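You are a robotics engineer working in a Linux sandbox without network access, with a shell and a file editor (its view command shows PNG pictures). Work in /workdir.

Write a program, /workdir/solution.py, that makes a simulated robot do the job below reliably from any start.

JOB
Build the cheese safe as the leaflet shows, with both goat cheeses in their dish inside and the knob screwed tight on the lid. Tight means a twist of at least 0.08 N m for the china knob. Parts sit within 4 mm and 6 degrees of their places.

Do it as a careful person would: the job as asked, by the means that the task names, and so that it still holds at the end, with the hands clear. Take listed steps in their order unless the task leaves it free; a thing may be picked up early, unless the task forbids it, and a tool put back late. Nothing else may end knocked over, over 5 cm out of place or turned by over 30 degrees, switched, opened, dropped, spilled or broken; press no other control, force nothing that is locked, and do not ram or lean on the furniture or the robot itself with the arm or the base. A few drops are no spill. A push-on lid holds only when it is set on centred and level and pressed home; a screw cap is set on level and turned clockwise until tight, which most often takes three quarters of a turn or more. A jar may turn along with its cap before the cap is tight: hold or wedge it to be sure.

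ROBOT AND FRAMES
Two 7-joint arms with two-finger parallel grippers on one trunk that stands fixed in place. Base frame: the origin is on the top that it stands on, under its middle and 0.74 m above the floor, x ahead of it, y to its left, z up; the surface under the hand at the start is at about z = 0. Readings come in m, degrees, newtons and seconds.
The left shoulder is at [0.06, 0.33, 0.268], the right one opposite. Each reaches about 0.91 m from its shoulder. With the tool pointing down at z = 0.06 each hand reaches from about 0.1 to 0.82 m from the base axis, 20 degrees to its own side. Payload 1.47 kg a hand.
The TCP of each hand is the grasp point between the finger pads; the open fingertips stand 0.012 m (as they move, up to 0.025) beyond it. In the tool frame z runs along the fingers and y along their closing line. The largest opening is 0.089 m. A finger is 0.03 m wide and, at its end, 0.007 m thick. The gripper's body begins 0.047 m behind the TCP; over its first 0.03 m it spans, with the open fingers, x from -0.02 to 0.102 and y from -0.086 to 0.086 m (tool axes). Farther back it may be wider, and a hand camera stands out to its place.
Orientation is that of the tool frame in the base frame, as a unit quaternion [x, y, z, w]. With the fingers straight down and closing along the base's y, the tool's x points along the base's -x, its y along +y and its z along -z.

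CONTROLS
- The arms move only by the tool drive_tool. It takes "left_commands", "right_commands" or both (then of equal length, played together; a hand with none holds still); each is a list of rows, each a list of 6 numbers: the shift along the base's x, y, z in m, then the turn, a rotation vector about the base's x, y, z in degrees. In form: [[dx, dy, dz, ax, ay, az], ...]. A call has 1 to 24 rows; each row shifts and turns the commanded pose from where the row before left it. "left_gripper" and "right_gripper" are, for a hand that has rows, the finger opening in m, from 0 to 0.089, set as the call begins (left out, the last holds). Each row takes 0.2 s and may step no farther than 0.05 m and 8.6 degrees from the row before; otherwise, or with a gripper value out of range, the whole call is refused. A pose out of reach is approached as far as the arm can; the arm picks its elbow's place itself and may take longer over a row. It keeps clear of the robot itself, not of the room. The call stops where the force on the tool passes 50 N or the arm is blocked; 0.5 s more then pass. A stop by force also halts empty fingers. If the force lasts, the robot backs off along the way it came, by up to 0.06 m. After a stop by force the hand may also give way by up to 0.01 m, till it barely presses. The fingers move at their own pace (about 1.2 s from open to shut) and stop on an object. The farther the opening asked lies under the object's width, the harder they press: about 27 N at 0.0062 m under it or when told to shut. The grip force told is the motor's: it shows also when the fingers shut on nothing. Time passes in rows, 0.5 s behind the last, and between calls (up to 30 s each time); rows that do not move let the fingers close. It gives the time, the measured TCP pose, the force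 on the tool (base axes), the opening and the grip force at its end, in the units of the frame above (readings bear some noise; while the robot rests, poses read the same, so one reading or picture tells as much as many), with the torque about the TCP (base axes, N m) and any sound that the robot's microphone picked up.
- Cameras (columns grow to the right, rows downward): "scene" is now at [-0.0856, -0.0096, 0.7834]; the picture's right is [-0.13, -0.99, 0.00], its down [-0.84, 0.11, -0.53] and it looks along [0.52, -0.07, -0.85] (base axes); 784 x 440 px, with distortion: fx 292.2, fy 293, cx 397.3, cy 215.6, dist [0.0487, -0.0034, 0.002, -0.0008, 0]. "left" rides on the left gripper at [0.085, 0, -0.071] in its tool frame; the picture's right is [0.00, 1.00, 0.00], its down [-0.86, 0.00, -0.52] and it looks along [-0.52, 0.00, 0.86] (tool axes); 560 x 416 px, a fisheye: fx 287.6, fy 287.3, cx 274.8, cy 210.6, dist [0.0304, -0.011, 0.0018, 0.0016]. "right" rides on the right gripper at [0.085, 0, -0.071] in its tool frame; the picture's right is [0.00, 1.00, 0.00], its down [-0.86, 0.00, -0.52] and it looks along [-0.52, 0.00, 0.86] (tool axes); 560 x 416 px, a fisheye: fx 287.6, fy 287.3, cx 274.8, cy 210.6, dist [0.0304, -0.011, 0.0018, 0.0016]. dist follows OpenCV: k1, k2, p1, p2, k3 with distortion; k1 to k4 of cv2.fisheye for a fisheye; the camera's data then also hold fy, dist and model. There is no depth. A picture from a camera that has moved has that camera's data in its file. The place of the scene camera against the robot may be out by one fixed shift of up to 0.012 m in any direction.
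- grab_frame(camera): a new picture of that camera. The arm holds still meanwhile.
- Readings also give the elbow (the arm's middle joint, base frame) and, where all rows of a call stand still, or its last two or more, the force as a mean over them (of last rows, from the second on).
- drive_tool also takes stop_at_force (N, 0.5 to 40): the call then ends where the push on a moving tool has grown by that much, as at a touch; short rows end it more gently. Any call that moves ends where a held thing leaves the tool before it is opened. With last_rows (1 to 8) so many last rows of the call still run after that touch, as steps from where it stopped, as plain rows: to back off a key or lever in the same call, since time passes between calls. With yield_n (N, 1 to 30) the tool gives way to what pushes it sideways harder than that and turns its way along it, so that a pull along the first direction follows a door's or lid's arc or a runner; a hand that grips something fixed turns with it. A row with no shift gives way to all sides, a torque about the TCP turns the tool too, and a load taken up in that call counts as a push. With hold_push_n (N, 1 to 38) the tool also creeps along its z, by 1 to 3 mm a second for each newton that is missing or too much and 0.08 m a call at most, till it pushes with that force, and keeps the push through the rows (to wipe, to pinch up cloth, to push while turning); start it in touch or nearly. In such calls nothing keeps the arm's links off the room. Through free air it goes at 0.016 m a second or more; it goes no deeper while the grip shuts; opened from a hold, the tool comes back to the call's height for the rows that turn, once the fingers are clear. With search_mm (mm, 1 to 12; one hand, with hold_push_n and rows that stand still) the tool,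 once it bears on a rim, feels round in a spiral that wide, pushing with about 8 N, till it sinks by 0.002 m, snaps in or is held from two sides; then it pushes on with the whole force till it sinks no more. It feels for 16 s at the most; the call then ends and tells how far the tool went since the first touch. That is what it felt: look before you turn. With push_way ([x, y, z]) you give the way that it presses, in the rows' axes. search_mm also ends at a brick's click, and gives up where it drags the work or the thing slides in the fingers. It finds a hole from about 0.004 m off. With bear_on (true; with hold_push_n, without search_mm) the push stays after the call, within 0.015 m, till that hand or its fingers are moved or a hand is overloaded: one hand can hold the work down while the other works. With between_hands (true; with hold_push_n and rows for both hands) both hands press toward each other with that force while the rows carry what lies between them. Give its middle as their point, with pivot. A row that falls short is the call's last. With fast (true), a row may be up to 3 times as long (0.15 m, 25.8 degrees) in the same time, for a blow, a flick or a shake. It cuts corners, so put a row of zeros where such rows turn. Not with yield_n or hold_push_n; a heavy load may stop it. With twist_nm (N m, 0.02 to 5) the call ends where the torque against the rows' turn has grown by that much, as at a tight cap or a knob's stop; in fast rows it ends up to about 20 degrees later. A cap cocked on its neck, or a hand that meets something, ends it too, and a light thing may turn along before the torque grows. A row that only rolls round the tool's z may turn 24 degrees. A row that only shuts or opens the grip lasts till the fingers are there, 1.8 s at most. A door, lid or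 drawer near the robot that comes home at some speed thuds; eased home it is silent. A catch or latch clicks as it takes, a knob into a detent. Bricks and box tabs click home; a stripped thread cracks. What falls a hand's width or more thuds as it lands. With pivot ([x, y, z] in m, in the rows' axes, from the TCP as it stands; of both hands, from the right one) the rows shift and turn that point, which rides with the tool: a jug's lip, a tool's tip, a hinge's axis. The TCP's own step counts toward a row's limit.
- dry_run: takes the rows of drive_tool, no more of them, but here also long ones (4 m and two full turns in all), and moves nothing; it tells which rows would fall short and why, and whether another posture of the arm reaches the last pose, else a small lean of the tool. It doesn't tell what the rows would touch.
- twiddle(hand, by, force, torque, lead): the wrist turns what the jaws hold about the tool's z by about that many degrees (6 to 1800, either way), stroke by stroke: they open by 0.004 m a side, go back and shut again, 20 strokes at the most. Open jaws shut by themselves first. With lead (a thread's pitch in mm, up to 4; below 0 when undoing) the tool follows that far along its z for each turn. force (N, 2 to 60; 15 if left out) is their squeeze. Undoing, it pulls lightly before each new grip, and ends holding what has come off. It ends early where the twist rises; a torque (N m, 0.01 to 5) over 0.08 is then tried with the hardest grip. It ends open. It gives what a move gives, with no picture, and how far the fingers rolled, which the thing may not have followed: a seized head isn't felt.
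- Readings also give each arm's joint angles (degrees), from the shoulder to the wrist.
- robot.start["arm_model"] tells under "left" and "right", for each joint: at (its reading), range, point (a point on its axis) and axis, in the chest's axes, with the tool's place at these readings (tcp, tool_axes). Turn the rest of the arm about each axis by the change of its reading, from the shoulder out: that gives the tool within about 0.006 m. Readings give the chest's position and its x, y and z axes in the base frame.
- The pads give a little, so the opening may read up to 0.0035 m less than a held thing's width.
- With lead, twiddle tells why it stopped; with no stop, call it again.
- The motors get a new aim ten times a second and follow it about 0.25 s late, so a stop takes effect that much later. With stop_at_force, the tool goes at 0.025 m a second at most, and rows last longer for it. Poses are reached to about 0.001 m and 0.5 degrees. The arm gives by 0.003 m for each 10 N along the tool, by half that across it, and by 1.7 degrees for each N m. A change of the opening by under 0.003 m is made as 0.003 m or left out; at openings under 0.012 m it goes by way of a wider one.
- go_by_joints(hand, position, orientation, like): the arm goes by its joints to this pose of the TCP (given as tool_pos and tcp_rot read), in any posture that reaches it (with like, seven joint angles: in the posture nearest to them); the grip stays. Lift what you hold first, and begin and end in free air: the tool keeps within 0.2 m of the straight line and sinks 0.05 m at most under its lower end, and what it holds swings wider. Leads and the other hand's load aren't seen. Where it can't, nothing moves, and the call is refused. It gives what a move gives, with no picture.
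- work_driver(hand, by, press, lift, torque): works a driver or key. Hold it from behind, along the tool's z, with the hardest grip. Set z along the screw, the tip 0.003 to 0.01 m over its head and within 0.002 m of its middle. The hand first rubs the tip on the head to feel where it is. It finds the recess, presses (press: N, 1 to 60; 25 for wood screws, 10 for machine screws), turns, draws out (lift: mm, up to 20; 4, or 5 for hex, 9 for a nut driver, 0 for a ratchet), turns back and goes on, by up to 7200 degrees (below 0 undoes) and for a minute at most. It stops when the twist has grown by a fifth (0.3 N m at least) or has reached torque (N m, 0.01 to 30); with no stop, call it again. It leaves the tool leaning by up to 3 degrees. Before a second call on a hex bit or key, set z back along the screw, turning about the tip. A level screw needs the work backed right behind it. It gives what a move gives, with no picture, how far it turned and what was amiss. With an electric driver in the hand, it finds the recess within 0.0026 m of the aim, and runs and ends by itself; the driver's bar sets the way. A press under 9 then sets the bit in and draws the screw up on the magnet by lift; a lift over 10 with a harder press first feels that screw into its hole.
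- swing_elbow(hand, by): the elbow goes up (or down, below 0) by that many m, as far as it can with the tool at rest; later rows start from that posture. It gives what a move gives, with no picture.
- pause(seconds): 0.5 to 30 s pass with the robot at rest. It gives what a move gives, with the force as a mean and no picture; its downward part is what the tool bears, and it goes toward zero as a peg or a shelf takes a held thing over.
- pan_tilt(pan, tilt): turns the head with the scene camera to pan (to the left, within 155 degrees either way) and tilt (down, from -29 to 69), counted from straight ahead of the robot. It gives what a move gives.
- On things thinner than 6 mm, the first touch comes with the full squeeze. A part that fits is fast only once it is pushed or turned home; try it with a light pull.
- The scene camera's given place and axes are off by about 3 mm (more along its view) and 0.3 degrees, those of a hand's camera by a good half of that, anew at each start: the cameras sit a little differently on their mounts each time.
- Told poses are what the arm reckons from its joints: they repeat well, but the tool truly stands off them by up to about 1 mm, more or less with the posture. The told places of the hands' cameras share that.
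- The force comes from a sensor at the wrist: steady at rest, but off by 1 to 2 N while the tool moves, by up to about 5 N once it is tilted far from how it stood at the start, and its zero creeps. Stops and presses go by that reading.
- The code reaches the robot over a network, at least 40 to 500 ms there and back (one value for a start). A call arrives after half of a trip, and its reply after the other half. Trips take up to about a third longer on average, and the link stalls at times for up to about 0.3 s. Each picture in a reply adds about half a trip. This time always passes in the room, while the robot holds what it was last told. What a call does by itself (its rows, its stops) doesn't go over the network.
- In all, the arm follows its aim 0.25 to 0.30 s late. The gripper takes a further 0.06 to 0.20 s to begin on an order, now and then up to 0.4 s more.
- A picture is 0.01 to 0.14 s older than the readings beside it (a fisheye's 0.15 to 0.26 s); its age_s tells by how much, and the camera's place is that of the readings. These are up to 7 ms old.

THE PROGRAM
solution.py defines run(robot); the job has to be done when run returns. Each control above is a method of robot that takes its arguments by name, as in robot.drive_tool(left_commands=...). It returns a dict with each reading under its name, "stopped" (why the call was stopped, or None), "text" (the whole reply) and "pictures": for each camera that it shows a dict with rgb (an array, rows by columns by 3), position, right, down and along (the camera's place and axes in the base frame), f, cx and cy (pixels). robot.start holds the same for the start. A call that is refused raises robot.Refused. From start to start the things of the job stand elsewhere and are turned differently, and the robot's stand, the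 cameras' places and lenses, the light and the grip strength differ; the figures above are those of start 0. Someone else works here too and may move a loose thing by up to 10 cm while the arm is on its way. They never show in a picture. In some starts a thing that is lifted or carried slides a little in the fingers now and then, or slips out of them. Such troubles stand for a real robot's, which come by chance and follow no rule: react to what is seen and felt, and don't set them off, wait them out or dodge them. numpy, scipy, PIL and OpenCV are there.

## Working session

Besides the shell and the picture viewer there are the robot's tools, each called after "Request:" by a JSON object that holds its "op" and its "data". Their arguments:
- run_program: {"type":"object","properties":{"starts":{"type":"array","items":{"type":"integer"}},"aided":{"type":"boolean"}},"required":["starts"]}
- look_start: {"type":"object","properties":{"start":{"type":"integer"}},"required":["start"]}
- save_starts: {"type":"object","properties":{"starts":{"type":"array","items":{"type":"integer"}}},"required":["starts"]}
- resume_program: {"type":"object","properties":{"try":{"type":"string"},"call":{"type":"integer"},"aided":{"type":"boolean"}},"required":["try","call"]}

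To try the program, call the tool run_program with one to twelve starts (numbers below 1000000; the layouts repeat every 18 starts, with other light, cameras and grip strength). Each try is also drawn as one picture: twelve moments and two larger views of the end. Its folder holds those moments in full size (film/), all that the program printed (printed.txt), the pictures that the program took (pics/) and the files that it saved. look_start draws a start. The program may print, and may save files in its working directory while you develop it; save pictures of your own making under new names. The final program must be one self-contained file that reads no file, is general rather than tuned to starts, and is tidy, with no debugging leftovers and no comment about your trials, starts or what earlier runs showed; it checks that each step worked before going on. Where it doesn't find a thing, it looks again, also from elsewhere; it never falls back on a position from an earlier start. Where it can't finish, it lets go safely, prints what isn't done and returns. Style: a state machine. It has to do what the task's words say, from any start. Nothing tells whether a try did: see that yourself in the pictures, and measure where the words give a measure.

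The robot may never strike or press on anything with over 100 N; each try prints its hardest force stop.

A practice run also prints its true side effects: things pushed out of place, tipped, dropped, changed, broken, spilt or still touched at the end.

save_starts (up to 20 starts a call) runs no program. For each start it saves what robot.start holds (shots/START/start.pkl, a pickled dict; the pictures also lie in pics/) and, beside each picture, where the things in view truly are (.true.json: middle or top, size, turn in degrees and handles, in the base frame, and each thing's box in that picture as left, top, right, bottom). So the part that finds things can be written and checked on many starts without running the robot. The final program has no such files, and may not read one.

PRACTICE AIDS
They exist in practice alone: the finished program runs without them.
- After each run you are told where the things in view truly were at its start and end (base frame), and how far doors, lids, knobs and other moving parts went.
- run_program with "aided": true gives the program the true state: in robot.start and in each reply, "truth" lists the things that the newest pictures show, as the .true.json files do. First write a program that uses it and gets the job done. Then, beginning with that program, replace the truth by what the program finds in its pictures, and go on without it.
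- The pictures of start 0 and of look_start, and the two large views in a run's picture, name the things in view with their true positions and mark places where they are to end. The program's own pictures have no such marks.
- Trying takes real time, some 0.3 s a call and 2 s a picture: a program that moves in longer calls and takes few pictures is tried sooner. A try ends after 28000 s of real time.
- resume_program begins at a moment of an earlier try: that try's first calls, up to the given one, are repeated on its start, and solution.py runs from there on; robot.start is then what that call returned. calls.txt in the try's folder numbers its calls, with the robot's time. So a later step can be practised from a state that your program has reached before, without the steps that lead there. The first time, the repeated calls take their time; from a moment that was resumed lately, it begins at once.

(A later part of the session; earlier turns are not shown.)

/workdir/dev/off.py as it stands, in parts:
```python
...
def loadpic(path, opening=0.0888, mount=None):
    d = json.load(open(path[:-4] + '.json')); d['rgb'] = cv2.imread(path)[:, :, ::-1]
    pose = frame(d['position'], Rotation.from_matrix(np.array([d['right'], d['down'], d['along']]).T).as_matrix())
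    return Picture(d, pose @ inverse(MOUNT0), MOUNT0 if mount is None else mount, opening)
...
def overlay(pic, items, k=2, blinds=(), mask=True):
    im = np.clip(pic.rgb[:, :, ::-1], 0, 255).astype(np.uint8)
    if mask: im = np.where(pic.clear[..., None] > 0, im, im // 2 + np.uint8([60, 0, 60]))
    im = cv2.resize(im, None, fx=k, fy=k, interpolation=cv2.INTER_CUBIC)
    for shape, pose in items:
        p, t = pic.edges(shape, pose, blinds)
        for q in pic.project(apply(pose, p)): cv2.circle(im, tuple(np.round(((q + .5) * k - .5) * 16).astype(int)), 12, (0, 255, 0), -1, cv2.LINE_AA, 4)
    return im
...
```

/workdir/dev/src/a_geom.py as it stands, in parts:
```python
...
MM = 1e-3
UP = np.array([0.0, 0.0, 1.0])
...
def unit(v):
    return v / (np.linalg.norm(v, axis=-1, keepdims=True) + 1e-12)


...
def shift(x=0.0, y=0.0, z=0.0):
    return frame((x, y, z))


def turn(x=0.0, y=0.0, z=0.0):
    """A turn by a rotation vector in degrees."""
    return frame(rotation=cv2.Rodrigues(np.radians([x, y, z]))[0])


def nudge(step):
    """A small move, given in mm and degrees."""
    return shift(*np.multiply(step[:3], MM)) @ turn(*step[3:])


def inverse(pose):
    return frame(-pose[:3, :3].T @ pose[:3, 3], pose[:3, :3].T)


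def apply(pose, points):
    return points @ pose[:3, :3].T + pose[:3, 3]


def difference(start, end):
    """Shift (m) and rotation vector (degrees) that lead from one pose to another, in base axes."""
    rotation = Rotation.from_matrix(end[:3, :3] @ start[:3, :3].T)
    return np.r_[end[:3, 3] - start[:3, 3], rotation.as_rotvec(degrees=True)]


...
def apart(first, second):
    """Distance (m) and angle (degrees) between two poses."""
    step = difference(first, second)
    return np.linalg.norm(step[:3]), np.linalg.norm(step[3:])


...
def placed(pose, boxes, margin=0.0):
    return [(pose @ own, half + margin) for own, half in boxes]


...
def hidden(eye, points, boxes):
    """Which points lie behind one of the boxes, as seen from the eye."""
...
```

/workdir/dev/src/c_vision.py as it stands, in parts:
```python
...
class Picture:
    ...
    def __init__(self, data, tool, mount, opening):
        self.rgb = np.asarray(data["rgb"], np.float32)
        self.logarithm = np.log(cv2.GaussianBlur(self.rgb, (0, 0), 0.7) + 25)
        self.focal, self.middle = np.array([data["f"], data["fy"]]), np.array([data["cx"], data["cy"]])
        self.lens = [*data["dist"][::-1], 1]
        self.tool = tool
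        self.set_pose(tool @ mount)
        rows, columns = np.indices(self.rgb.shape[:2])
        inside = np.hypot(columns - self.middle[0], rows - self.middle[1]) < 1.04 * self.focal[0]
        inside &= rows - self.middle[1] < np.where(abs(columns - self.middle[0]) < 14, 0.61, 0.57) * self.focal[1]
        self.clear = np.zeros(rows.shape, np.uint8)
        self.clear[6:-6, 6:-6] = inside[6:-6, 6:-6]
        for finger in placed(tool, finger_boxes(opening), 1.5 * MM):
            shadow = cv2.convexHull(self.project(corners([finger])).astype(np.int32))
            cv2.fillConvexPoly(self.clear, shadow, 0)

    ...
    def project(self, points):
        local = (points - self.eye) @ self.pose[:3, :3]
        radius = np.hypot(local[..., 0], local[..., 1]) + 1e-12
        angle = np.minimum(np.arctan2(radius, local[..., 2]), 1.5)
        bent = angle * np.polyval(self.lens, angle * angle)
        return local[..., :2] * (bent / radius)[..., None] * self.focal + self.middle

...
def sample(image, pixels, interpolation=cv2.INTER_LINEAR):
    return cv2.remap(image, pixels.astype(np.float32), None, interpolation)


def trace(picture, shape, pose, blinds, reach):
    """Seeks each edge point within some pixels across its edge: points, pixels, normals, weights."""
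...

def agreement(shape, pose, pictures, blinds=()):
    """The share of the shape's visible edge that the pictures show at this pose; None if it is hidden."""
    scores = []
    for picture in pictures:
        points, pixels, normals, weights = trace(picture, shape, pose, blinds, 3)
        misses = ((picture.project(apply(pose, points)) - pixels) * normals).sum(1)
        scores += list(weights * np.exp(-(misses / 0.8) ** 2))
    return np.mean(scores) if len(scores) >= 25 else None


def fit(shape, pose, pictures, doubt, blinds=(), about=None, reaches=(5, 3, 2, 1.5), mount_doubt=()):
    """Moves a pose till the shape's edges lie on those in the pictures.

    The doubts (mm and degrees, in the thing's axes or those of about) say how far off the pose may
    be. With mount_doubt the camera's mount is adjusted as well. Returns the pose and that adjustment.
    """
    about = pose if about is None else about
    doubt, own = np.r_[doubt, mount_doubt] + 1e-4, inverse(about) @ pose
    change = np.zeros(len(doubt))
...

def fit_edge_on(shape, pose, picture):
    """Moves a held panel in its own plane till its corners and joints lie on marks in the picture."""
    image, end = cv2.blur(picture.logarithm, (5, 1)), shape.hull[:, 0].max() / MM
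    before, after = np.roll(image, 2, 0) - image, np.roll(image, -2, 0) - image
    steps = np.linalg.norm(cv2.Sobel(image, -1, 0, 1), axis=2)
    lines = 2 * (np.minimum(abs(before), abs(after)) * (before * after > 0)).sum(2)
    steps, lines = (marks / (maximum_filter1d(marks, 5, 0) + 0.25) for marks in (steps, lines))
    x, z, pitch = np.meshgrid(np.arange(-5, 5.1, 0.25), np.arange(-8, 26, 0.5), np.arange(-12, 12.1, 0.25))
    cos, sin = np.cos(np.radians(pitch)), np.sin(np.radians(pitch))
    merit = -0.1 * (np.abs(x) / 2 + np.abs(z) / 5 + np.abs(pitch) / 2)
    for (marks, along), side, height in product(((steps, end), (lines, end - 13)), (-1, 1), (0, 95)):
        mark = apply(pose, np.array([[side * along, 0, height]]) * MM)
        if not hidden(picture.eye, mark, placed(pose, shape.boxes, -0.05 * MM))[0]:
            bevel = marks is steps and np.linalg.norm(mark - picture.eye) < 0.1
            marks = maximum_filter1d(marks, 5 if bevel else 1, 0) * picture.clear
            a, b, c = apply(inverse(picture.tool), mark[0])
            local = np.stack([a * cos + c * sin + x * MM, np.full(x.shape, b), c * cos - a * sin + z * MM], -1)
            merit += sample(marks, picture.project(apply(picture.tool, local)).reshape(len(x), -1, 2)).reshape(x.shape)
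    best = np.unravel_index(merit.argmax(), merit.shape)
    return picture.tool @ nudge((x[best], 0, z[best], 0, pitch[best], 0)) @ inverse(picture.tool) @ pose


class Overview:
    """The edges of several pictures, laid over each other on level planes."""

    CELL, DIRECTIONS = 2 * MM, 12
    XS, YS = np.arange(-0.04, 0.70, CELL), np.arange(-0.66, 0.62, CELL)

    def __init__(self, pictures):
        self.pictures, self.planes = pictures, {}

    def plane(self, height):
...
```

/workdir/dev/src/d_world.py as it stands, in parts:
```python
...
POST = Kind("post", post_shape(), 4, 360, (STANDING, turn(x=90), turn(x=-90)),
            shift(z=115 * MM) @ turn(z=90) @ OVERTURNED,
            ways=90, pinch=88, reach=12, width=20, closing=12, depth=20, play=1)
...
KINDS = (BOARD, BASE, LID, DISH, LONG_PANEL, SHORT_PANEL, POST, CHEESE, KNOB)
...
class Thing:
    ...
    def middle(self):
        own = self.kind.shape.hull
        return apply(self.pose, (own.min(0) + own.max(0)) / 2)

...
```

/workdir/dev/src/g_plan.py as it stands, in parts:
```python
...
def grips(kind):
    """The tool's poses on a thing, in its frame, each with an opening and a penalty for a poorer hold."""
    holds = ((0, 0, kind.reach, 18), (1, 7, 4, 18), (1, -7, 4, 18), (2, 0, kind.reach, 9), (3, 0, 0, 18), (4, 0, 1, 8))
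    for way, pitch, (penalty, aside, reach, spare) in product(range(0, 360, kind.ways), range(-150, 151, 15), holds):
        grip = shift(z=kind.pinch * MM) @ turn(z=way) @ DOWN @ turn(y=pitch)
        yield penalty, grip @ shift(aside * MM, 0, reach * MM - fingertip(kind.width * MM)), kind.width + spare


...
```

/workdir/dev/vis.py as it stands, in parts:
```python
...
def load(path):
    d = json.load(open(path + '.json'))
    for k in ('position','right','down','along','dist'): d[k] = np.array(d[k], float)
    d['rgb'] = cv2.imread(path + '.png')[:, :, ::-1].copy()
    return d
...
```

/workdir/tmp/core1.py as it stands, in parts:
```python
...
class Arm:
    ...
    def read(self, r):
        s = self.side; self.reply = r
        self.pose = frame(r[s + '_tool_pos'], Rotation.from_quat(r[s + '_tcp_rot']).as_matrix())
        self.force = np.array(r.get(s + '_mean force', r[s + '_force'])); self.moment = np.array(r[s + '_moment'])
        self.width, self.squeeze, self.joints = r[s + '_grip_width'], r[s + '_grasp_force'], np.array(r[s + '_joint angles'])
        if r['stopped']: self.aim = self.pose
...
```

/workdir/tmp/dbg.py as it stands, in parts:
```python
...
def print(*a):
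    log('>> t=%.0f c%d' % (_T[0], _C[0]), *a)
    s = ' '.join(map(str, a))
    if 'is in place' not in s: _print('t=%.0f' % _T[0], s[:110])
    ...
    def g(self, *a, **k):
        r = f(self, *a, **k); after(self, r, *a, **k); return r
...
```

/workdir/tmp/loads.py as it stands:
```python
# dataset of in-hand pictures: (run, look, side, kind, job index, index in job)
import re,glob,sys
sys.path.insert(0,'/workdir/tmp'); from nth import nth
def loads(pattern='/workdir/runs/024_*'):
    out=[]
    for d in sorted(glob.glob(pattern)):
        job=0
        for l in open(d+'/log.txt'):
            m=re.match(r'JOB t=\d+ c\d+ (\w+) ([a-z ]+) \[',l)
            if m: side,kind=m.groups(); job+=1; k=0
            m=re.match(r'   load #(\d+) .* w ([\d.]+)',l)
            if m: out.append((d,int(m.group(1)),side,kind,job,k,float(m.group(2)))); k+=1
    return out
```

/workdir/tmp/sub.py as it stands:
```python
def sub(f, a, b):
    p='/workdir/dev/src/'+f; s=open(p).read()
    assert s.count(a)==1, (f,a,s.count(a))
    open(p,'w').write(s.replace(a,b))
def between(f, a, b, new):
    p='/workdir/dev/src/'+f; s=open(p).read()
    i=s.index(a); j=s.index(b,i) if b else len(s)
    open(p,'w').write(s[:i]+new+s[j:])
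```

View /workdir/tmp/m.png

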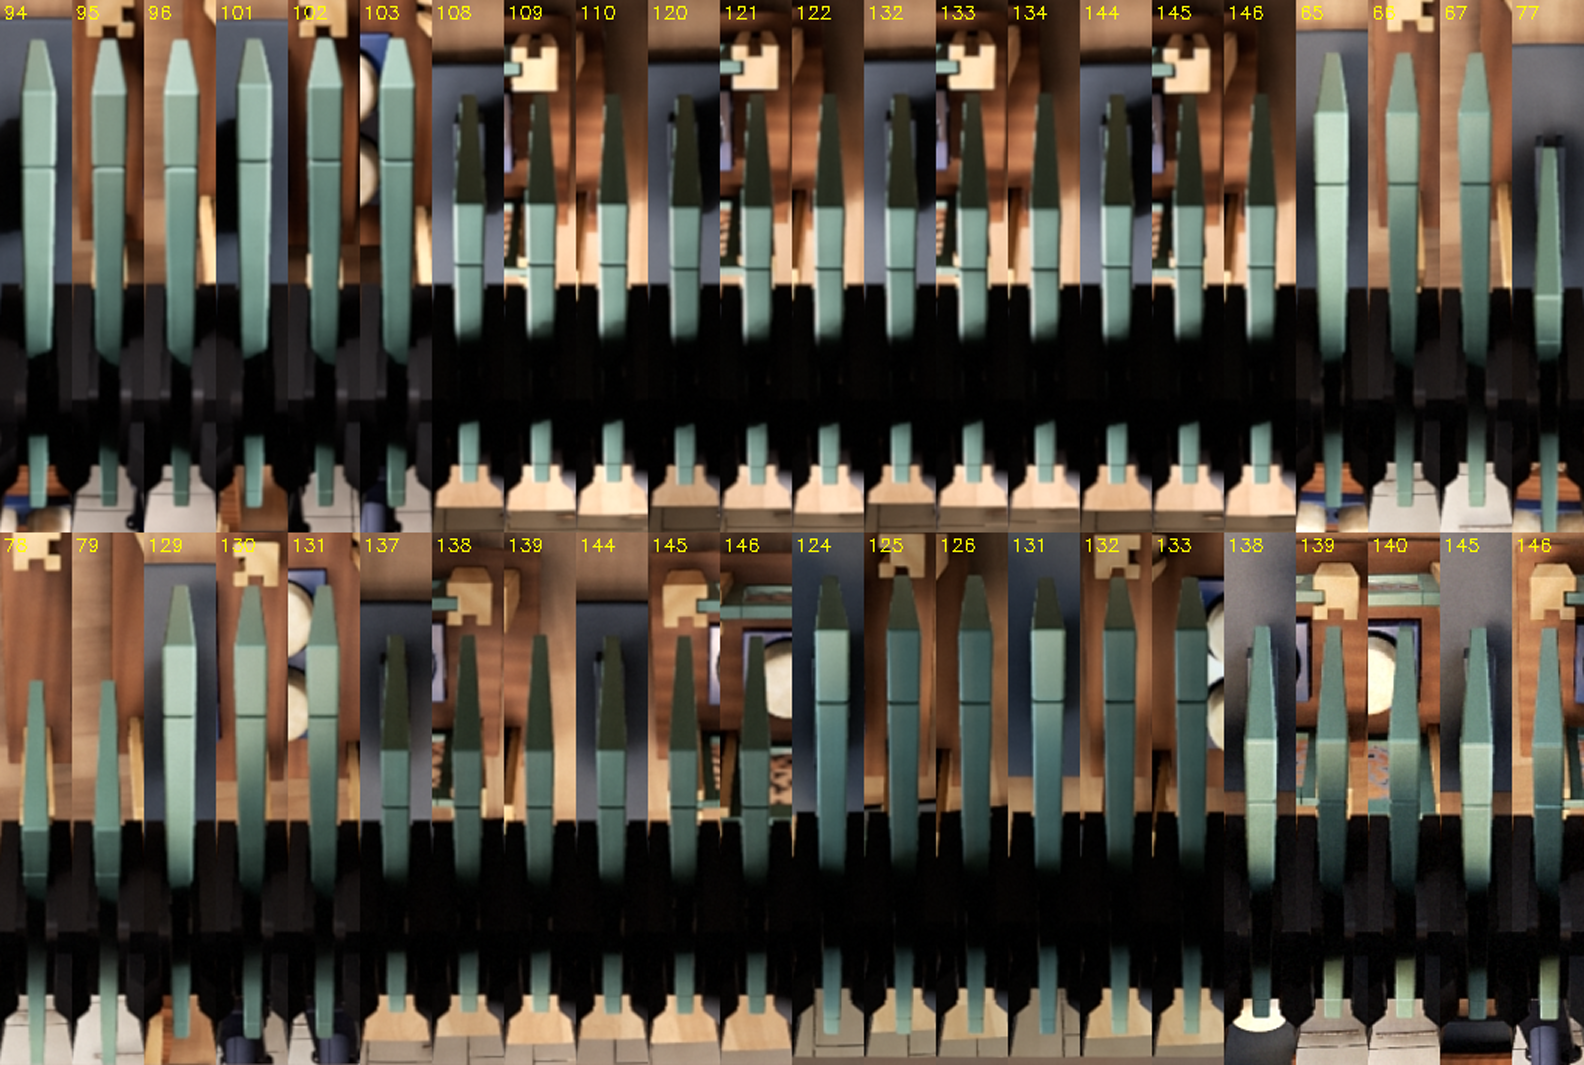

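```bash
cd /workdir && cp -r dev/src dev/src_v2 && cat tmp/sub.py && cat > tmp/ed.py <<'EOF'
exec(open('tmp/sub.py').read())
f='dev/src/c_vision.py'
sub(f,"0.61, 0.57)","0.645, 0.57)")
between(f,"def fit_edge_on","class Overview",'''def fit_edge_on(shape, pose, picture):
    """Moves a held panel in its own plane till its corners and joints lie on marks in the picture."""
    image, end = cv2.blur(picture.logarithm, (5, 1)), shape.hull[:, 0].max() / MM
    before, after = np.roll(image, 2, 0) - image, np.roll(image, -2, 0) - image
    steps = np.linalg.norm(cv2.Sobel(image, -1, 0, 1), axis=2)
    lines = 2 * (np.minimum(abs(before), abs(after)) * (before * after > 0)).sum(2)
    steps, lines = (marks / (maximum_filter1d(marks, 5, 0) + 0.25) for marks in (steps, lines))
    green = image @ np.float32([-1, 2, -1])
    green = cv2.blur(np.clip((green - np.median(green) - 0.06) / 0.12, 0, 1), (1, 5))
    over, under = np.roll(green, 5, 0), np.roll(green, -5, 0)
    inner = 0.5 + 0.5 * np.minimum(over, under)
    maps = {"near end": steps * np.maximum(under - over, 0), "far end": steps * np.maximum(over - under, 0),
            "corner": 0.6 * maximum_filter1d(steps * inner, 5, 0), "joint": lines * inner}

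    spots = [(side * along, 0, height) for along in (end, end - 13) for side in (-1, 1) for height in (0, 95)]
    spots, joints = apply(pose, np.array(spots) * MM), np.arange(8) >= 4
    seen = ~hidden(picture.eye, spots, placed(pose, shape.boxes, -0.05 * MM))
    rows = picture.project(spots[seen])[:, 1]
    x, z, pitch = np.meshgrid(np.arange(-6, 6.1, 0.25), np.arange(-8, 26, 0.5), np.arange(-12, 12.1, 0.25))
    cos, sin = np.cos(np.radians(pitch)), np.sin(np.radians(pitch))
    merit = -0.15 * np.sqrt(np.abs(x) / 2 + np.abs(z) / 5 + np.abs(pitch) / 2)
    for (a, b, c), row, joint in zip(apply(inverse(picture.tool), spots[seen]), rows, joints[seen]):
        name = "joint" if joint else "near end" if row == rows.min() else "far end" if row == rows.max() else "corner"
        local = np.stack([a * cos + c * sin + x * MM, np.full(x.shape, b), c * cos - a * sin + z * MM], -1)
        pixels = picture.project(apply(picture.tool, local)).reshape(len(x), -1, 2)
        merit += sample(maps[name] * picture.clear, pixels).reshape(x.shape)
    best = np.unravel_index(merit.argmax(), merit.shape)
    return picture.tool @ nudge((x[best], 0, z[best], 0, pitch[best], 0)) @ inverse(picture.tool) @ pose


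''')
EOF
python3 tmp/ed.py; cat > tmp/t2.py <<'EOF'
exec(open('dev/off.py').read()); exec(open('tmp/loads.py').read())
K={k.name:k for k in KINDS}
L=[x for x in loads() if 'panel' in x[3]]
rng=np.random.default_rng(0); last=None
for d,n,side,kind,job,k,w in L:
    if k>2 or (d.endswith('38') and job>15) or (d.endswith('47') and 9<job<14): continue
    kind=K[kind]; mount=pickle.load(open(d+'/world12.pkl','rb'))[0][side]
    pic=loadpic(nth(d,n),w*MM,mount); grip=next(g for p,g,o in grips(kind) if g[2,2]<-.999)
    out=[]
    for off in ((0,0,0),(rng.uniform(-3,3),-rng.uniform(3,15),rng.uniform(-2,2)),(0,rng.uniform(-2,2),rng.uniform(-8,8))):
        pose=pic.tool@nudge((off[0],0,off[1],0,off[2],0))@inverse(grip)
        p=fit_edge_on(kind.shape,pose,pic); dd=difference(inverse(grip),inverse(pic.tool)@p)
        out.append('%5.1f %5.1f %5.1f'%(dd[0]*1000,dd[2]*1000,dd[4]))
    print(d[-2:],n,kind.name[:2],' | '.join(out))
EOF
time python3 tmp/t2.py
```

```text
def sub(f, a, b):
    p='/workdir/dev/src/'+f; s=open(p).read()
    assert s.count(a)==1, (f,a,s.count(a))
    open(p,'w').write(s.replace(a,b))
def between(f, a, b, new):
    p='/workdir/dev/src/'+f; s=open(p).read()
    i=s.index(a); j=s.index(b,i) if b else len(s)
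    open(p,'w').write(s[:i]+new+s[j:])
38 94 lo   1.3  -1.0   0.5 |   1.0  -0.8   0.4 |  10.3   5.1   6.0
38 95 lo   1.2   5.5   1.5 |   1.7  -1.3   0.9 |   6.1   2.5   3.7
38 96 lo   1.2   5.5   1.5 |   1.1   4.0   1.2 |   0.9   5.6   1.4
38 101 lo   1.7  -0.5   0.2 |   1.4   1.1   0.4 |   1.1   5.2   1.0
38 102 lo   1.5   6.0   1.2 |   1.7   4.0   0.9 |   1.9   5.6   1.3
38 103 lo   0.9   6.5   1.0 |   1.4   6.0   1.2 |   1.4   6.2   1.2
38 108 sh   0.0   0.0  -0.0 |   0.2  -0.2   0.0 |  -0.2  -0.1  -0.1
38 109 sh   1.4  -1.0   0.2 |   1.3  -0.9   0.3 |   1.9  -1.3   0.5
38 110 sh   0.0   0.0  -0.0 |   0.2   0.1   0.1 |   0.5  -0.6   0.0
38 120 sh   0.0  -1.0   0.0 |   0.1  -1.2  -0.0 |   0.3  -1.2   0.1
38 121 sh   2.1  -2.5   0.5 |   2.5  -2.4   0.8 |   2.2  -2.3   0.6
38 122 sh   0.9  -1.5   0.2 |   1.1  -1.9   0.2 |   1.4  -2.1   0.3
38 132 sh   0.2  -0.5   0.2 |   0.6  -0.9   0.4 |   0.9  -0.7   0.5
38 133 sh   2.4  -1.5   1.0 |   2.3  -1.4   1.0 |   2.0  -1.0   0.9
38 134 sh   1.2  -1.0   0.7 |   1.0  -0.6   0.8 |   1.0  -0.7   0.7
38 144 sh   0.0  -0.5  -0.0 |  -0.1  -0.5  -0.0 |   0.7  -1.2   0.1
38 145 sh   0.9  -1.0   0.2 |   1.1  -1.0   0.4 |   0.5  -0.9   0.1
38 146 sh   0.9  -1.0   0.3 |   0.8  -1.0   0.2 |   0.4  -0.5   0.2
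47 65 lo   7.5   0.8   3.5 |   7.5   1.0   3.6 |   9.3   3.6   4.9
47 66 lo  -0.5   6.0   0.7 |   8.7  -0.1   3.9 |  12.7   6.3   7.2
47 67 lo  -0.3  -0.5  -0.5 |  -0.1  -1.3  -0.5 |  -0.2  -0.8  -0.5
47 77 lo   4.4  -2.2   3.8 |   4.7  -5.9   3.0 |   4.4  -2.0   3.5
47 78 lo  11.1  -0.9   7.8 |  11.0  -1.2   7.6 |  11.1  -1.3   7.6
47 79 lo   2.5  18.0   1.5 |  -5.1 -15.7  -2.0 |  -9.7  11.9  -5.9
47 129 lo  -0.0   1.0  -0.0 |  -0.4   1.3  -0.1 |  -0.4   1.2  -0.1
47 130 lo   3.4   3.9   2.2 |   3.8   3.9   2.4 |   3.7   3.9   2.4
47 131 lo   7.0   1.8   3.5 |   5.6   2.7   3.0 |   5.9   2.6   3.1
47 137 sh   0.9   0.5   0.2 |   0.3   0.7   0.0 |  -0.3   1.3  -0.1
47 138 sh  -0.0   1.0  -0.0 |  -0.1   0.9  -0.1 |  -0.0   1.1   0.0
47 139 sh   0.5   0.5  -0.0 |   0.9   0.0   0.0 |   0.3   0.7   0.0
47 144 sh   0.7   0.0  -0.0 |   0.3   0.2  -0.2 |   0.1   0.6  -0.1
47 145 sh  -0.2   0.5  -0.3 |   0.5  -0.3  -0.2 |   0.3   0.4  -0.0
47 146 sh   2.6  -1.0   0.5 |   2.2  -0.7   0.5 |   7.4   2.2   3.9
54 124 lo  -0.1  -1.0   0.3 |  -0.4  -0.8   0.2 |  -0.5  -0.5   0.2
54 125 lo  -0.1  -1.0   0.3 |  -0.3  -0.9   0.3 |  -0.1  -0.8   0.3
54 126 lo  -0.3  -0.5   0.3 |  -0.3  -0.5   0.3 |  -0.5  -0.3   0.2
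54 131 lo  -0.7  -0.5  -0.0 |  -1.9  -0.0  -0.4 |  -1.6  -0.3  -0.3
54 132 lo  -1.0   0.0   0.0 |  -0.9  -0.8  -0.1 |  -1.2  -0.8  -0.2
54 133 lo  -1.0  -0.0  -0.0 |  -0.9   0.2   0.1 |  -1.1  -0.1  -0.0
54 138 sh  -0.2  -0.0  -0.2 |  -0.3   0.4  -0.2 |  -0.3  -0.1  -0.3
54 139 sh  -0.0  -0.5  -0.0 |   0.3  -0.8  -0.3 |   0.7  -0.7   0.2
54 140 sh   0.9  -1.0   0.2 |   3.4  -2.1   1.0 |   1.2  -1.0   0.4
54 145 sh  -0.7  -0.5  -0.3 |  -1.4  -0.1  -0.5 |  -0.7  -0.6  -0.3
54 146 sh  -0.7  -1.0  -0.3 |  -0.4  -3.0  -0.9 |  -0.5  -0.9  -0.2
54 147 sh  -0.7  -1.0  -0.3 |  -0.5  -1.1  -0.2 |  -0.5  -0.7  -0.1Traceback (most recent call last):
  File "/workdir/tmp/ed.py", line 3, in <module>
    sub(f,"0.61, 0.57)","0.645, 0.57)")
    ~~~^^^^^^^^^^^^^^^^^^^^^^^^^^^^^^^^
  File "<string>", line 2, in sub
FileNotFoundError: [Errno 2] No such file or directory: '/workdir/dev/src/dev/src/c_vision.py'

real	0m18.417s
user	0m15.348s
sys	0m3.777s
```

```bash
cd /workdir && sed -i "s#f='dev/src/c_vision.py'#f='c_vision.py'#" tmp/ed.py && python3 tmp/ed.py && python3 tmp/t2.py
```

```text
38 94 lo   1.3  -1.0   0.5 |   1.0  -0.8   0.4 |   0.8  -0.9   0.3
38 95 lo   1.2  -1.0   0.7 |   1.7  -1.3   0.9 |   1.1  -0.8   0.7
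38 96 lo   1.2  -1.0   0.7 |   1.0  -1.0   0.7 |   1.6  -0.9   0.9
38 101 lo   1.7  -0.5   0.2 |   1.0  -0.4  -0.1 |   1.3  -0.8   0.0
38 102 lo   1.6  -1.0   0.5 |   2.0  -1.0   0.7 |   1.7  -0.9   0.6
38 103 lo   1.6  -1.0   0.5 |   1.4  -1.0   0.4 |   1.8  -0.8   0.7
38 108 sh   0.0   0.0  -0.0 |   0.2  -0.2   0.0 |  -0.2  -0.1  -0.1
38 109 sh   0.9  -0.5   0.2 |   1.3  -0.9   0.3 |   0.9  -0.8   0.2
38 110 sh   0.0   0.0  -0.0 |   0.0  -0.4  -0.1 |   0.5  -0.6   0.0
38 120 sh   0.0  -1.0   0.0 |   0.1  -1.2  -0.0 |   0.5  -1.7   0.1
38 121 sh   2.1  -2.5   0.5 |   2.5  -2.4   0.8 |   2.2  -2.3   0.6
38 122 sh   0.9  -1.5   0.2 |   1.1  -1.9   0.2 |   1.4  -2.1   0.3
38 132 sh   0.2  -0.5   0.2 |   0.6  -0.9   0.4 |   0.9  -0.7   0.5
38 133 sh   1.9  -1.0   1.0 |   2.3  -1.4   1.0 |   2.0  -1.0   0.9
38 134 sh   1.2  -1.0   0.7 |   1.0  -0.6   0.8 |   1.0  -0.7   0.7
38 144 sh   0.0  -0.5  -0.0 |  -0.1  -0.5  -0.0 |   0.7  -1.2   0.1
38 145 sh   0.9  -1.0   0.2 |   1.1  -1.0   0.4 |   0.5  -0.9   0.1
38 146 sh   0.9  -1.0   0.3 |   0.8  -1.0   0.2 |   0.4  -0.5   0.2
47 65 lo  -0.3  -0.5  -0.5 |  -0.3  -0.7  -0.4 |   0.3  -1.1  -0.3
47 66 lo  -0.3  -0.5  -0.5 |  -0.2  -0.2  -0.4 |   0.0  -0.4  -0.3
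47 67 lo  -0.3  -0.5  -0.5 |  -0.3  -0.8  -0.5 |  -0.2  -0.8  -0.5
47 77 lo   6.1  -5.7   3.8 |  14.7  -8.9  13.7 |  13.9 -11.5  12.5
47 78 lo  25.5 -10.0  12.0 |  25.6 -13.3  12.9 |  26.8   1.6  15.6
47 79 lo  -0.0  -4.0  -0.0 |   4.7 -12.4   8.0 | -11.3   0.7  -6.9
47 129 lo  -0.6  -0.0  -0.5 |  -0.2  -0.2  -0.4 |  -0.3   0.2  -0.4
47 130 lo  -0.6  -0.0  -0.5 |  -0.3  -0.1  -0.3 |   0.4  -0.5  -0.1
47 131 lo  -0.2  -0.0  -0.2 |  -0.2  -0.1  -0.3 |   0.3  -0.3  -0.1
47 137 sh   0.9   0.5   0.2 |   0.3   0.7   0.0 |  -0.3   1.3  -0.1
47 138 sh  -0.0   1.0  -0.0 |  -0.1   0.9  -0.1 |  -0.0   1.1   0.0
47 139 sh   0.8   0.0  -0.0 |   0.1   1.0   0.0 |   0.3   0.7   0.0
47 144 sh   0.7   0.0  -0.0 |   0.3   0.2  -0.2 |   0.1   0.6  -0.1
47 145 sh  -0.2   0.5  -0.3 |   0.5  -0.3  -0.2 |   0.2  -0.1  -0.3
47 146 sh  -0.2   0.5  -0.3 |  -0.4   0.8  -0.3 |  -0.2   0.4  -0.3
54 124 lo  -0.1  -1.0   0.3 |  -0.4  -0.8   0.2 |  -0.5  -0.5   0.2
54 125 lo  -0.1  -1.0   0.3 |  -0.3  -0.9   0.3 |  -0.1  -0.8   0.3
54 126 lo  -0.3  -0.5   0.3 |  -0.3  -0.5   0.3 |  -0.5  -0.3   0.2
54 131 lo  -0.7  -0.5  -0.0 |  -1.9  -0.0  -0.4 |  -1.6  -0.3  -0.3
54 132 lo  -0.9  -1.5  -0.2 |  -0.9  -0.8  -0.1 |  -1.2  -0.8  -0.2
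54 133 lo  -1.0  -0.0  -0.0 |  -0.9   0.2   0.1 |  -1.1  -0.1  -0.0
54 138 sh  -0.2  -0.0  -0.2 |  -0.3   0.4  -0.2 |  -0.3  -0.1  -0.3
54 139 sh  -0.0  -0.5  -0.0 |   0.3  -0.8  -0.3 |   0.7  -0.7   0.2
54 140 sh   0.9  -1.0   0.2 |   1.1  -1.1   0.3 |   1.2  -1.0   0.4
54 145 sh  -0.7  -0.5  -0.3 |  -1.4  -0.1  -0.5 |  -0.7  -0.6  -0.3
54 146 sh  -0.7  -1.0  -0.3 |  -1.2  -0.5  -0.4 |  -0.5  -0.9  -0.2
54 147 sh  -0.7  -1.0  -0.3 |  -0.5  -1.1  -0.2 |  -0.5  -0.7  -0.1
```

```bash
cd /workdir && cat > tmp/ed.py <<'EOF'
exec(open('tmp/sub.py').read())
f='c_vision.py'
between(f,"def agreement","def fit(",'''def agreement(shape, pose, pictures, blinds=(), way=None):
    """The share of the shape's visible edge that the pictures show at this pose; None if it is hidden.

    With a way, only the edges count that lie across it and so would show a shift that way.
    """
    scores, shares = [], []
    for picture in pictures:
        points, pixels, normals, weights = trace(picture, shape, pose, blinds, 3)
        meant = picture.project(apply(pose, points))
        scores += list(weights * np.exp(-(((meant - pixels) * normals).sum(1) / 0.8) ** 2))
        if way is not None:
            shares += list((unit(picture.project(apply(pose, points) + way * MM) - meant) * normals).sum(1) ** 2)
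    return np.average(scores, weights=shares or None) if len(scores) >= 25 else None


''')
sub(f,"class Overview:",'''def fit_held(shape, pose, picture, roll):
    """Finds a held thing that may have slid down in the fingers; roll is the doubt about its turn."""
    doubt, fits = (1.5, 0.5, 1.5, 0.3, 1.5, roll), [(0.2, pose)]
    for slide in (0, -3, 3, 6, 9, 12, 16, 20, 24, 28):
        guess = fit(shape, shift(z=-slide * MM) @ pose, [picture], doubt, about=picture.tool, reaches=(5, 3, 2, 1.5))[0]
        score = agreement(shape, guess, [picture], way=UP) or 0
        fits.append((score - 0.04 * min(apart(pose, guess)[0] / MM, 3), guess))
    return max(fits, key=lambda entry: entry[0])[1]


class Overview:''')
EOF
python3 tmp/ed.py; cat > tmp/t2.py <<'EOF'
exec(open('dev/off.py').read()); exec(open('tmp/loads.py').read())
K={k.name:k for k in KINDS}
L=[x for x in loads() if x[3]==sys.argv[1]]
rng=np.random.default_rng(0); last=None
for d,n,side,kind,job,k,w in L:
    if k>2: continue
    kind=K[kind]; mount=pickle.load(open(d+'/world12.pkl','rb'))[0][side]
    pic=loadpic(nth(d,n),w*MM,mount)
    if k==0:
        gs=[g for p,g,o in grips(kind) if g[2,2]<-.999 and p==0]
        grip=max(gs,key=lambda g:agreement(kind.shape,fit(kind.shape,pic.tool@inverse(g),[pic],(1,1,1,.3,.5,.2),about=pic.tool)[0],[pic]) or 0)
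    out=[]
    for off in ((0,0,0),(rng.uniform(-1,1),-rng.uniform(3,15),rng.uniform(-1,1)),(0,rng.uniform(-2,2),rng.uniform(-2.5,2.5))):
        pose=pic.tool@nudge((off[0],0,off[1],0,off[2],0))@inverse(grip)
        p=fit_held(kind.shape,pose,pic,0.2); dd=difference(inverse(grip),inverse(pic.tool)@p)
        out.append('%5.1f %5.1f %5.1f %5.1f %.2f'%(dd[0]*1000,dd[1]*1000,dd[2]*1000,dd[4],agreement(kind.shape,p,[pic],way=UP) or 0))
    print(d[-2:],n,kind.name[:2],' | '.join(out))
EOF
time python3 tmp/t2.py post
```

```text
38 37 po   1.6  -0.8   0.4   0.3 0.92 |   1.6  -0.8   0.1   0.2 0.94 |   1.4  -0.8   0.9   0.6 0.87
38 38 po   1.9  -0.5  -2.1   1.4 0.76 |   4.1  -0.5  -7.1   2.2 0.84 |   2.2  -0.6  -2.5   2.0 0.71
38 39 po   2.5  -0.3  -2.8   1.9 0.60 |   2.7  -0.3  -3.0   1.8 0.64 |   2.5  -0.4  -2.3   2.2 0.64
38 49 po   0.9  -0.9  -0.3   0.5 0.88 |   0.9  -0.9  -0.5   0.4 0.87 |   1.0  -0.9  -0.6   0.4 0.86
38 50 po  -0.3  -0.7   0.8   0.3 0.71 |  -0.6  -0.7   1.5   0.8 0.71 |  -0.4  -0.7   1.0   0.4 0.71
38 51 po   0.1  -0.6   0.6   0.6 0.57 |   3.8  -0.4  -8.1   2.4 0.70 |  -0.0  -0.6   1.0   0.8 0.57
38 58 po   1.2  -0.3   0.1   0.7 0.86 |   1.2  -0.3   0.2   0.7 0.86 |   1.1  -0.3   0.4   0.8 0.87
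38 59 po   0.3  -0.1   1.1   0.6 0.49 |   0.3  -0.1   1.3   0.8 0.52 |   0.1  -0.1   1.4   0.7 0.46
38 60 po   0.3  -0.1   1.0   0.6 0.52 |   0.4  -0.1   0.7   0.5 0.53 |   0.3  -0.1   0.7   0.4 0.51
38 70 po   1.9  -0.7   0.2   0.8 0.88 |   2.0  -0.7   0.1   0.7 0.88 |   1.7  -0.7   1.0   1.1 0.95
38 71 po   1.3  -0.6   1.3   0.9 0.59 |   3.2  -0.4  -3.2   2.2 0.63 |   1.2  -0.6   1.4   0.9 0.56
38 72 po   1.4  -0.6   1.1   0.9 0.52 |   1.3  -0.6   1.5   1.2 0.54 |  -0.6  -0.6   5.7  -0.5 0.46
38 80 po   3.0  -0.5  -0.1   1.1 0.93 |   2.9  -0.5   0.1   1.2 0.95 |   3.0  -0.5  -0.1   1.1 0.93
38 81 po   3.3  -0.7  -0.3   1.1 0.89 |   3.3  -0.7  -0.1   1.2 0.90 |   3.4  -0.7  -0.7   0.9 0.87
38 82 po   3.5  -0.7  -0.4   1.2 0.85 |   3.4  -0.7  -0.1   1.3 0.85 |   3.3  -0.7   0.1   1.4 0.86
38 87 po   1.2  -0.3   0.4   0.7 0.86 |   0.9  -0.3   1.1   1.2 0.97 |   1.0  -0.3   0.9   1.0 0.94
38 88 po   1.3  -0.9   0.1   0.5 0.79 |   2.0  -1.0  -1.8   0.1 0.97 |   1.8  -1.0  -1.5   0.3 0.92
38 89 po   1.6  -0.8  -0.2   0.6 0.78 |   1.6  -0.8  -0.1   0.6 0.78 |   1.4  -0.8   0.3   1.0 0.87
47 37 po   1.4  -0.2   0.4   0.5 0.98 |   1.4  -0.2   0.4   0.5 0.98 |   1.4  -0.2   0.3   0.5 0.98
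47 38 po   1.1  -0.0   0.8   0.6 0.65 |   5.0   0.4  -7.8   2.5 0.68 |   1.2   0.0   0.6   0.6 0.62
47 39 po   1.4   0.1   0.4   0.9 0.65 |   1.3   0.1   0.6   0.9 0.66 |   1.0   0.0   1.1   0.6 0.62
47 44 po   1.2   0.8   1.0   0.8 0.98 |   1.1   0.8   1.2   0.9 0.98 |   1.3   0.8   0.8   0.7 0.98
47 45 po   2.3   0.8  16.1   1.4 0.43 |   0.4   0.8  20.9   0.3 0.39 |   2.6   0.8  15.6   1.5 0.41
47 46 po   1.4   0.8   0.6   0.7 0.65 |   1.1   0.8   1.1   0.7 0.62 |  -0.6   0.8   4.8  -0.7 0.54
47 51 po   1.1  -0.1   0.9   0.5 0.70 |   0.9  -0.1   1.4   0.9 0.68 |   1.1  -0.1   0.8   0.5 0.70
47 52 po   1.3  -0.3   0.8   0.7 0.88 |   1.0  -0.3   1.5   1.0 0.83 |   1.1  -0.3   1.0   0.8 0.86
47 53 po   1.1  -0.2   0.9   0.7 0.96 |   1.0  -0.2   1.4   1.0 0.97 |   1.1  -0.2   0.9   0.7 0.96
47 58 po   1.0  -0.1   0.9   0.7 0.98 |   1.1  -0.1   0.8   0.7 0.98 |   0.9  -0.0   1.2   0.9 0.98
47 59 po   1.0  -0.3   0.6   0.6 0.90 |   0.8  -0.3   1.1   0.8 0.95 |   0.9  -0.3   0.9   0.7 0.92
47 60 po   1.1  -0.2   0.8   0.8 0.88 |   1.2  -0.2   0.5   0.6 0.83 |   1.1  -0.2   0.9   0.9 0.88
54 37 po   0.0  -0.4   0.3   0.2 0.95 |  -0.2  -0.4   0.9   0.4 0.96 |   0.0  -0.4   0.4   0.2 0.95
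54 38 po  -0.4  -0.1   0.5  -0.1 0.33 |   1.2  -0.1  10.0   0.3 0.36 |  -0.8  -0.2  14.8  -1.1 0.34
54 39 po  -0.3   0.0   0.4  -0.1 0.65 |   3.6   0.0  -8.5   2.0 0.73 |  -0.5   0.0   1.0   0.2 0.65
54 44 po   0.5   0.5   0.1   0.5 0.93 |   0.2   0.5   0.8   0.9 0.94 |   0.4   0.5   0.4   0.7 0.94
54 45 po   0.5   0.6   0.1   0.5 0.92 |   0.4   0.6   0.4   0.6 0.92 |   0.3   0.6   0.7   0.8 0.95
54 46 po   0.5   0.6   0.1   0.5 0.91 |   4.0   0.9  -8.0   2.3 0.95 |   0.3   0.6   0.7   0.8 0.95
54 51 po  -0.7  -0.4  -0.8  -0.0 0.94 |  -0.5  -0.4  -1.2  -0.2 0.91 |  -0.8  -0.4  -0.5   0.2 0.95
54 52 po  -1.0  -0.2  -0.3   0.0 0.67 |   2.8   0.1  -8.6   2.4 0.81 |  -1.0  -0.2  -0.2   0.1 0.67
54 53 po  -0.9  -0.3  -0.4  -0.0 0.67 |   3.0   0.0  -9.3   2.0 0.81 |   5.6   0.1  -1.3   3.1 0.62
54 63 po  -0.2  -0.3  -0.9   0.2 0.90 |  -0.2  -0.3  -0.9   0.2 0.90 |  -0.1  -0.3  -1.2   0.1 0.88
54 64 po  -0.6   0.1  -0.5   0.1 0.65 |   3.1   0.3  -9.0   2.3 0.79 |  -0.5   0.1  -0.7  -0.0 0.64
54 65 po  -0.6   0.0  -0.5   0.1 0.61 |  -0.3   0.0  -1.3  -0.3 0.56 |  -0.6   0.0  -0.4   0.2 0.61
54 110 po   1.7  -0.4  15.9   1.2 0.61 |   1.6  -0.4  16.1   1.2 0.61 |  -3.2  -0.7  28.7  -1.2 0.57
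54 111 po   1.8  -0.1  16.0   1.2 0.51 |   2.0  -0.1  15.5   1.1 0.51 |   1.4  -0.1  17.1   1.6 0.52
54 112 po   1.7  -0.5  16.1   1.2 0.55 |   2.0  -0.5  15.2   0.9 0.54 |   1.8  -0.5  15.7   1.1 0.55
54 117 po   0.9   0.7  -0.1   0.7 0.94 |   0.9   0.7  -0.2   0.6 0.93 |   0.8   0.7  -0.1   0.7 0.95
54 118 po   0.7   0.6  -0.2   0.5 0.99 |   0.7   0.6  -0.2   0.4 0.99 |   0.6   0.6  -0.2   0.4 0.98
54 119 po   0.6   0.7  -0.3   0.4 0.62 |   0.7   0.7  -0.2   0.5 0.61 |   5.5   0.9  10.2   2.8 0.56
real	0m6.992s
user	0m6.930s
sys	0m0.173s
```

```bash
cd /workdir && cat > tmp/t3.py <<'EOF'
exec(open('dev/off.py').read()); exec(open('tmp/loads.py').read())
kind=POST; ims=[]
for d,n0,n,side in (('54',51,51,'left'),('54',51,52,'left'),('47',37,37,'left'),('47',37,38,'left'),('38',80,81,'left'),('47',44,45,'left')):
    d='runs/024_start'+d; side=nth(d,n).split('_')[-1][:-4]
    mount=pickle.load(open(d+'/world12.pkl','rb'))[0][side]
    pic0=loadpic(nth(d,n0),.02,mount); pic=loadpic(nth(d,n),.02,mount)
    gs=[g for p,g,o in grips(kind) if g[2,2]<-.999 and p==0]
    grip=max(gs,key=lambda g:agreement(kind.shape,fit(kind.shape,pic0.tool@inverse(g),[pic0],(1,1,1,.3,.5,.2),about=pic0.tool)[0],[pic0]) or 0)
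    p=fit_held(kind.shape,pic.tool@inverse(grip),pic,.2)
    pic.rgb=255*(pic.rgb/255)**0.6
    im=overlay(pic,[(kind.shape,p)],k=4,mask=False); c=int(pic.middle[0])*4
    ims.append(np.vstack([im[150*4:200*4,c-130:c+130],im[290*4:365*4,c-130:c+130]]))
cv2.imwrite('tmp/m.png',np.hstack(ims))
EOF
python3 tmp/t3.py
```

```text
(no output)
```

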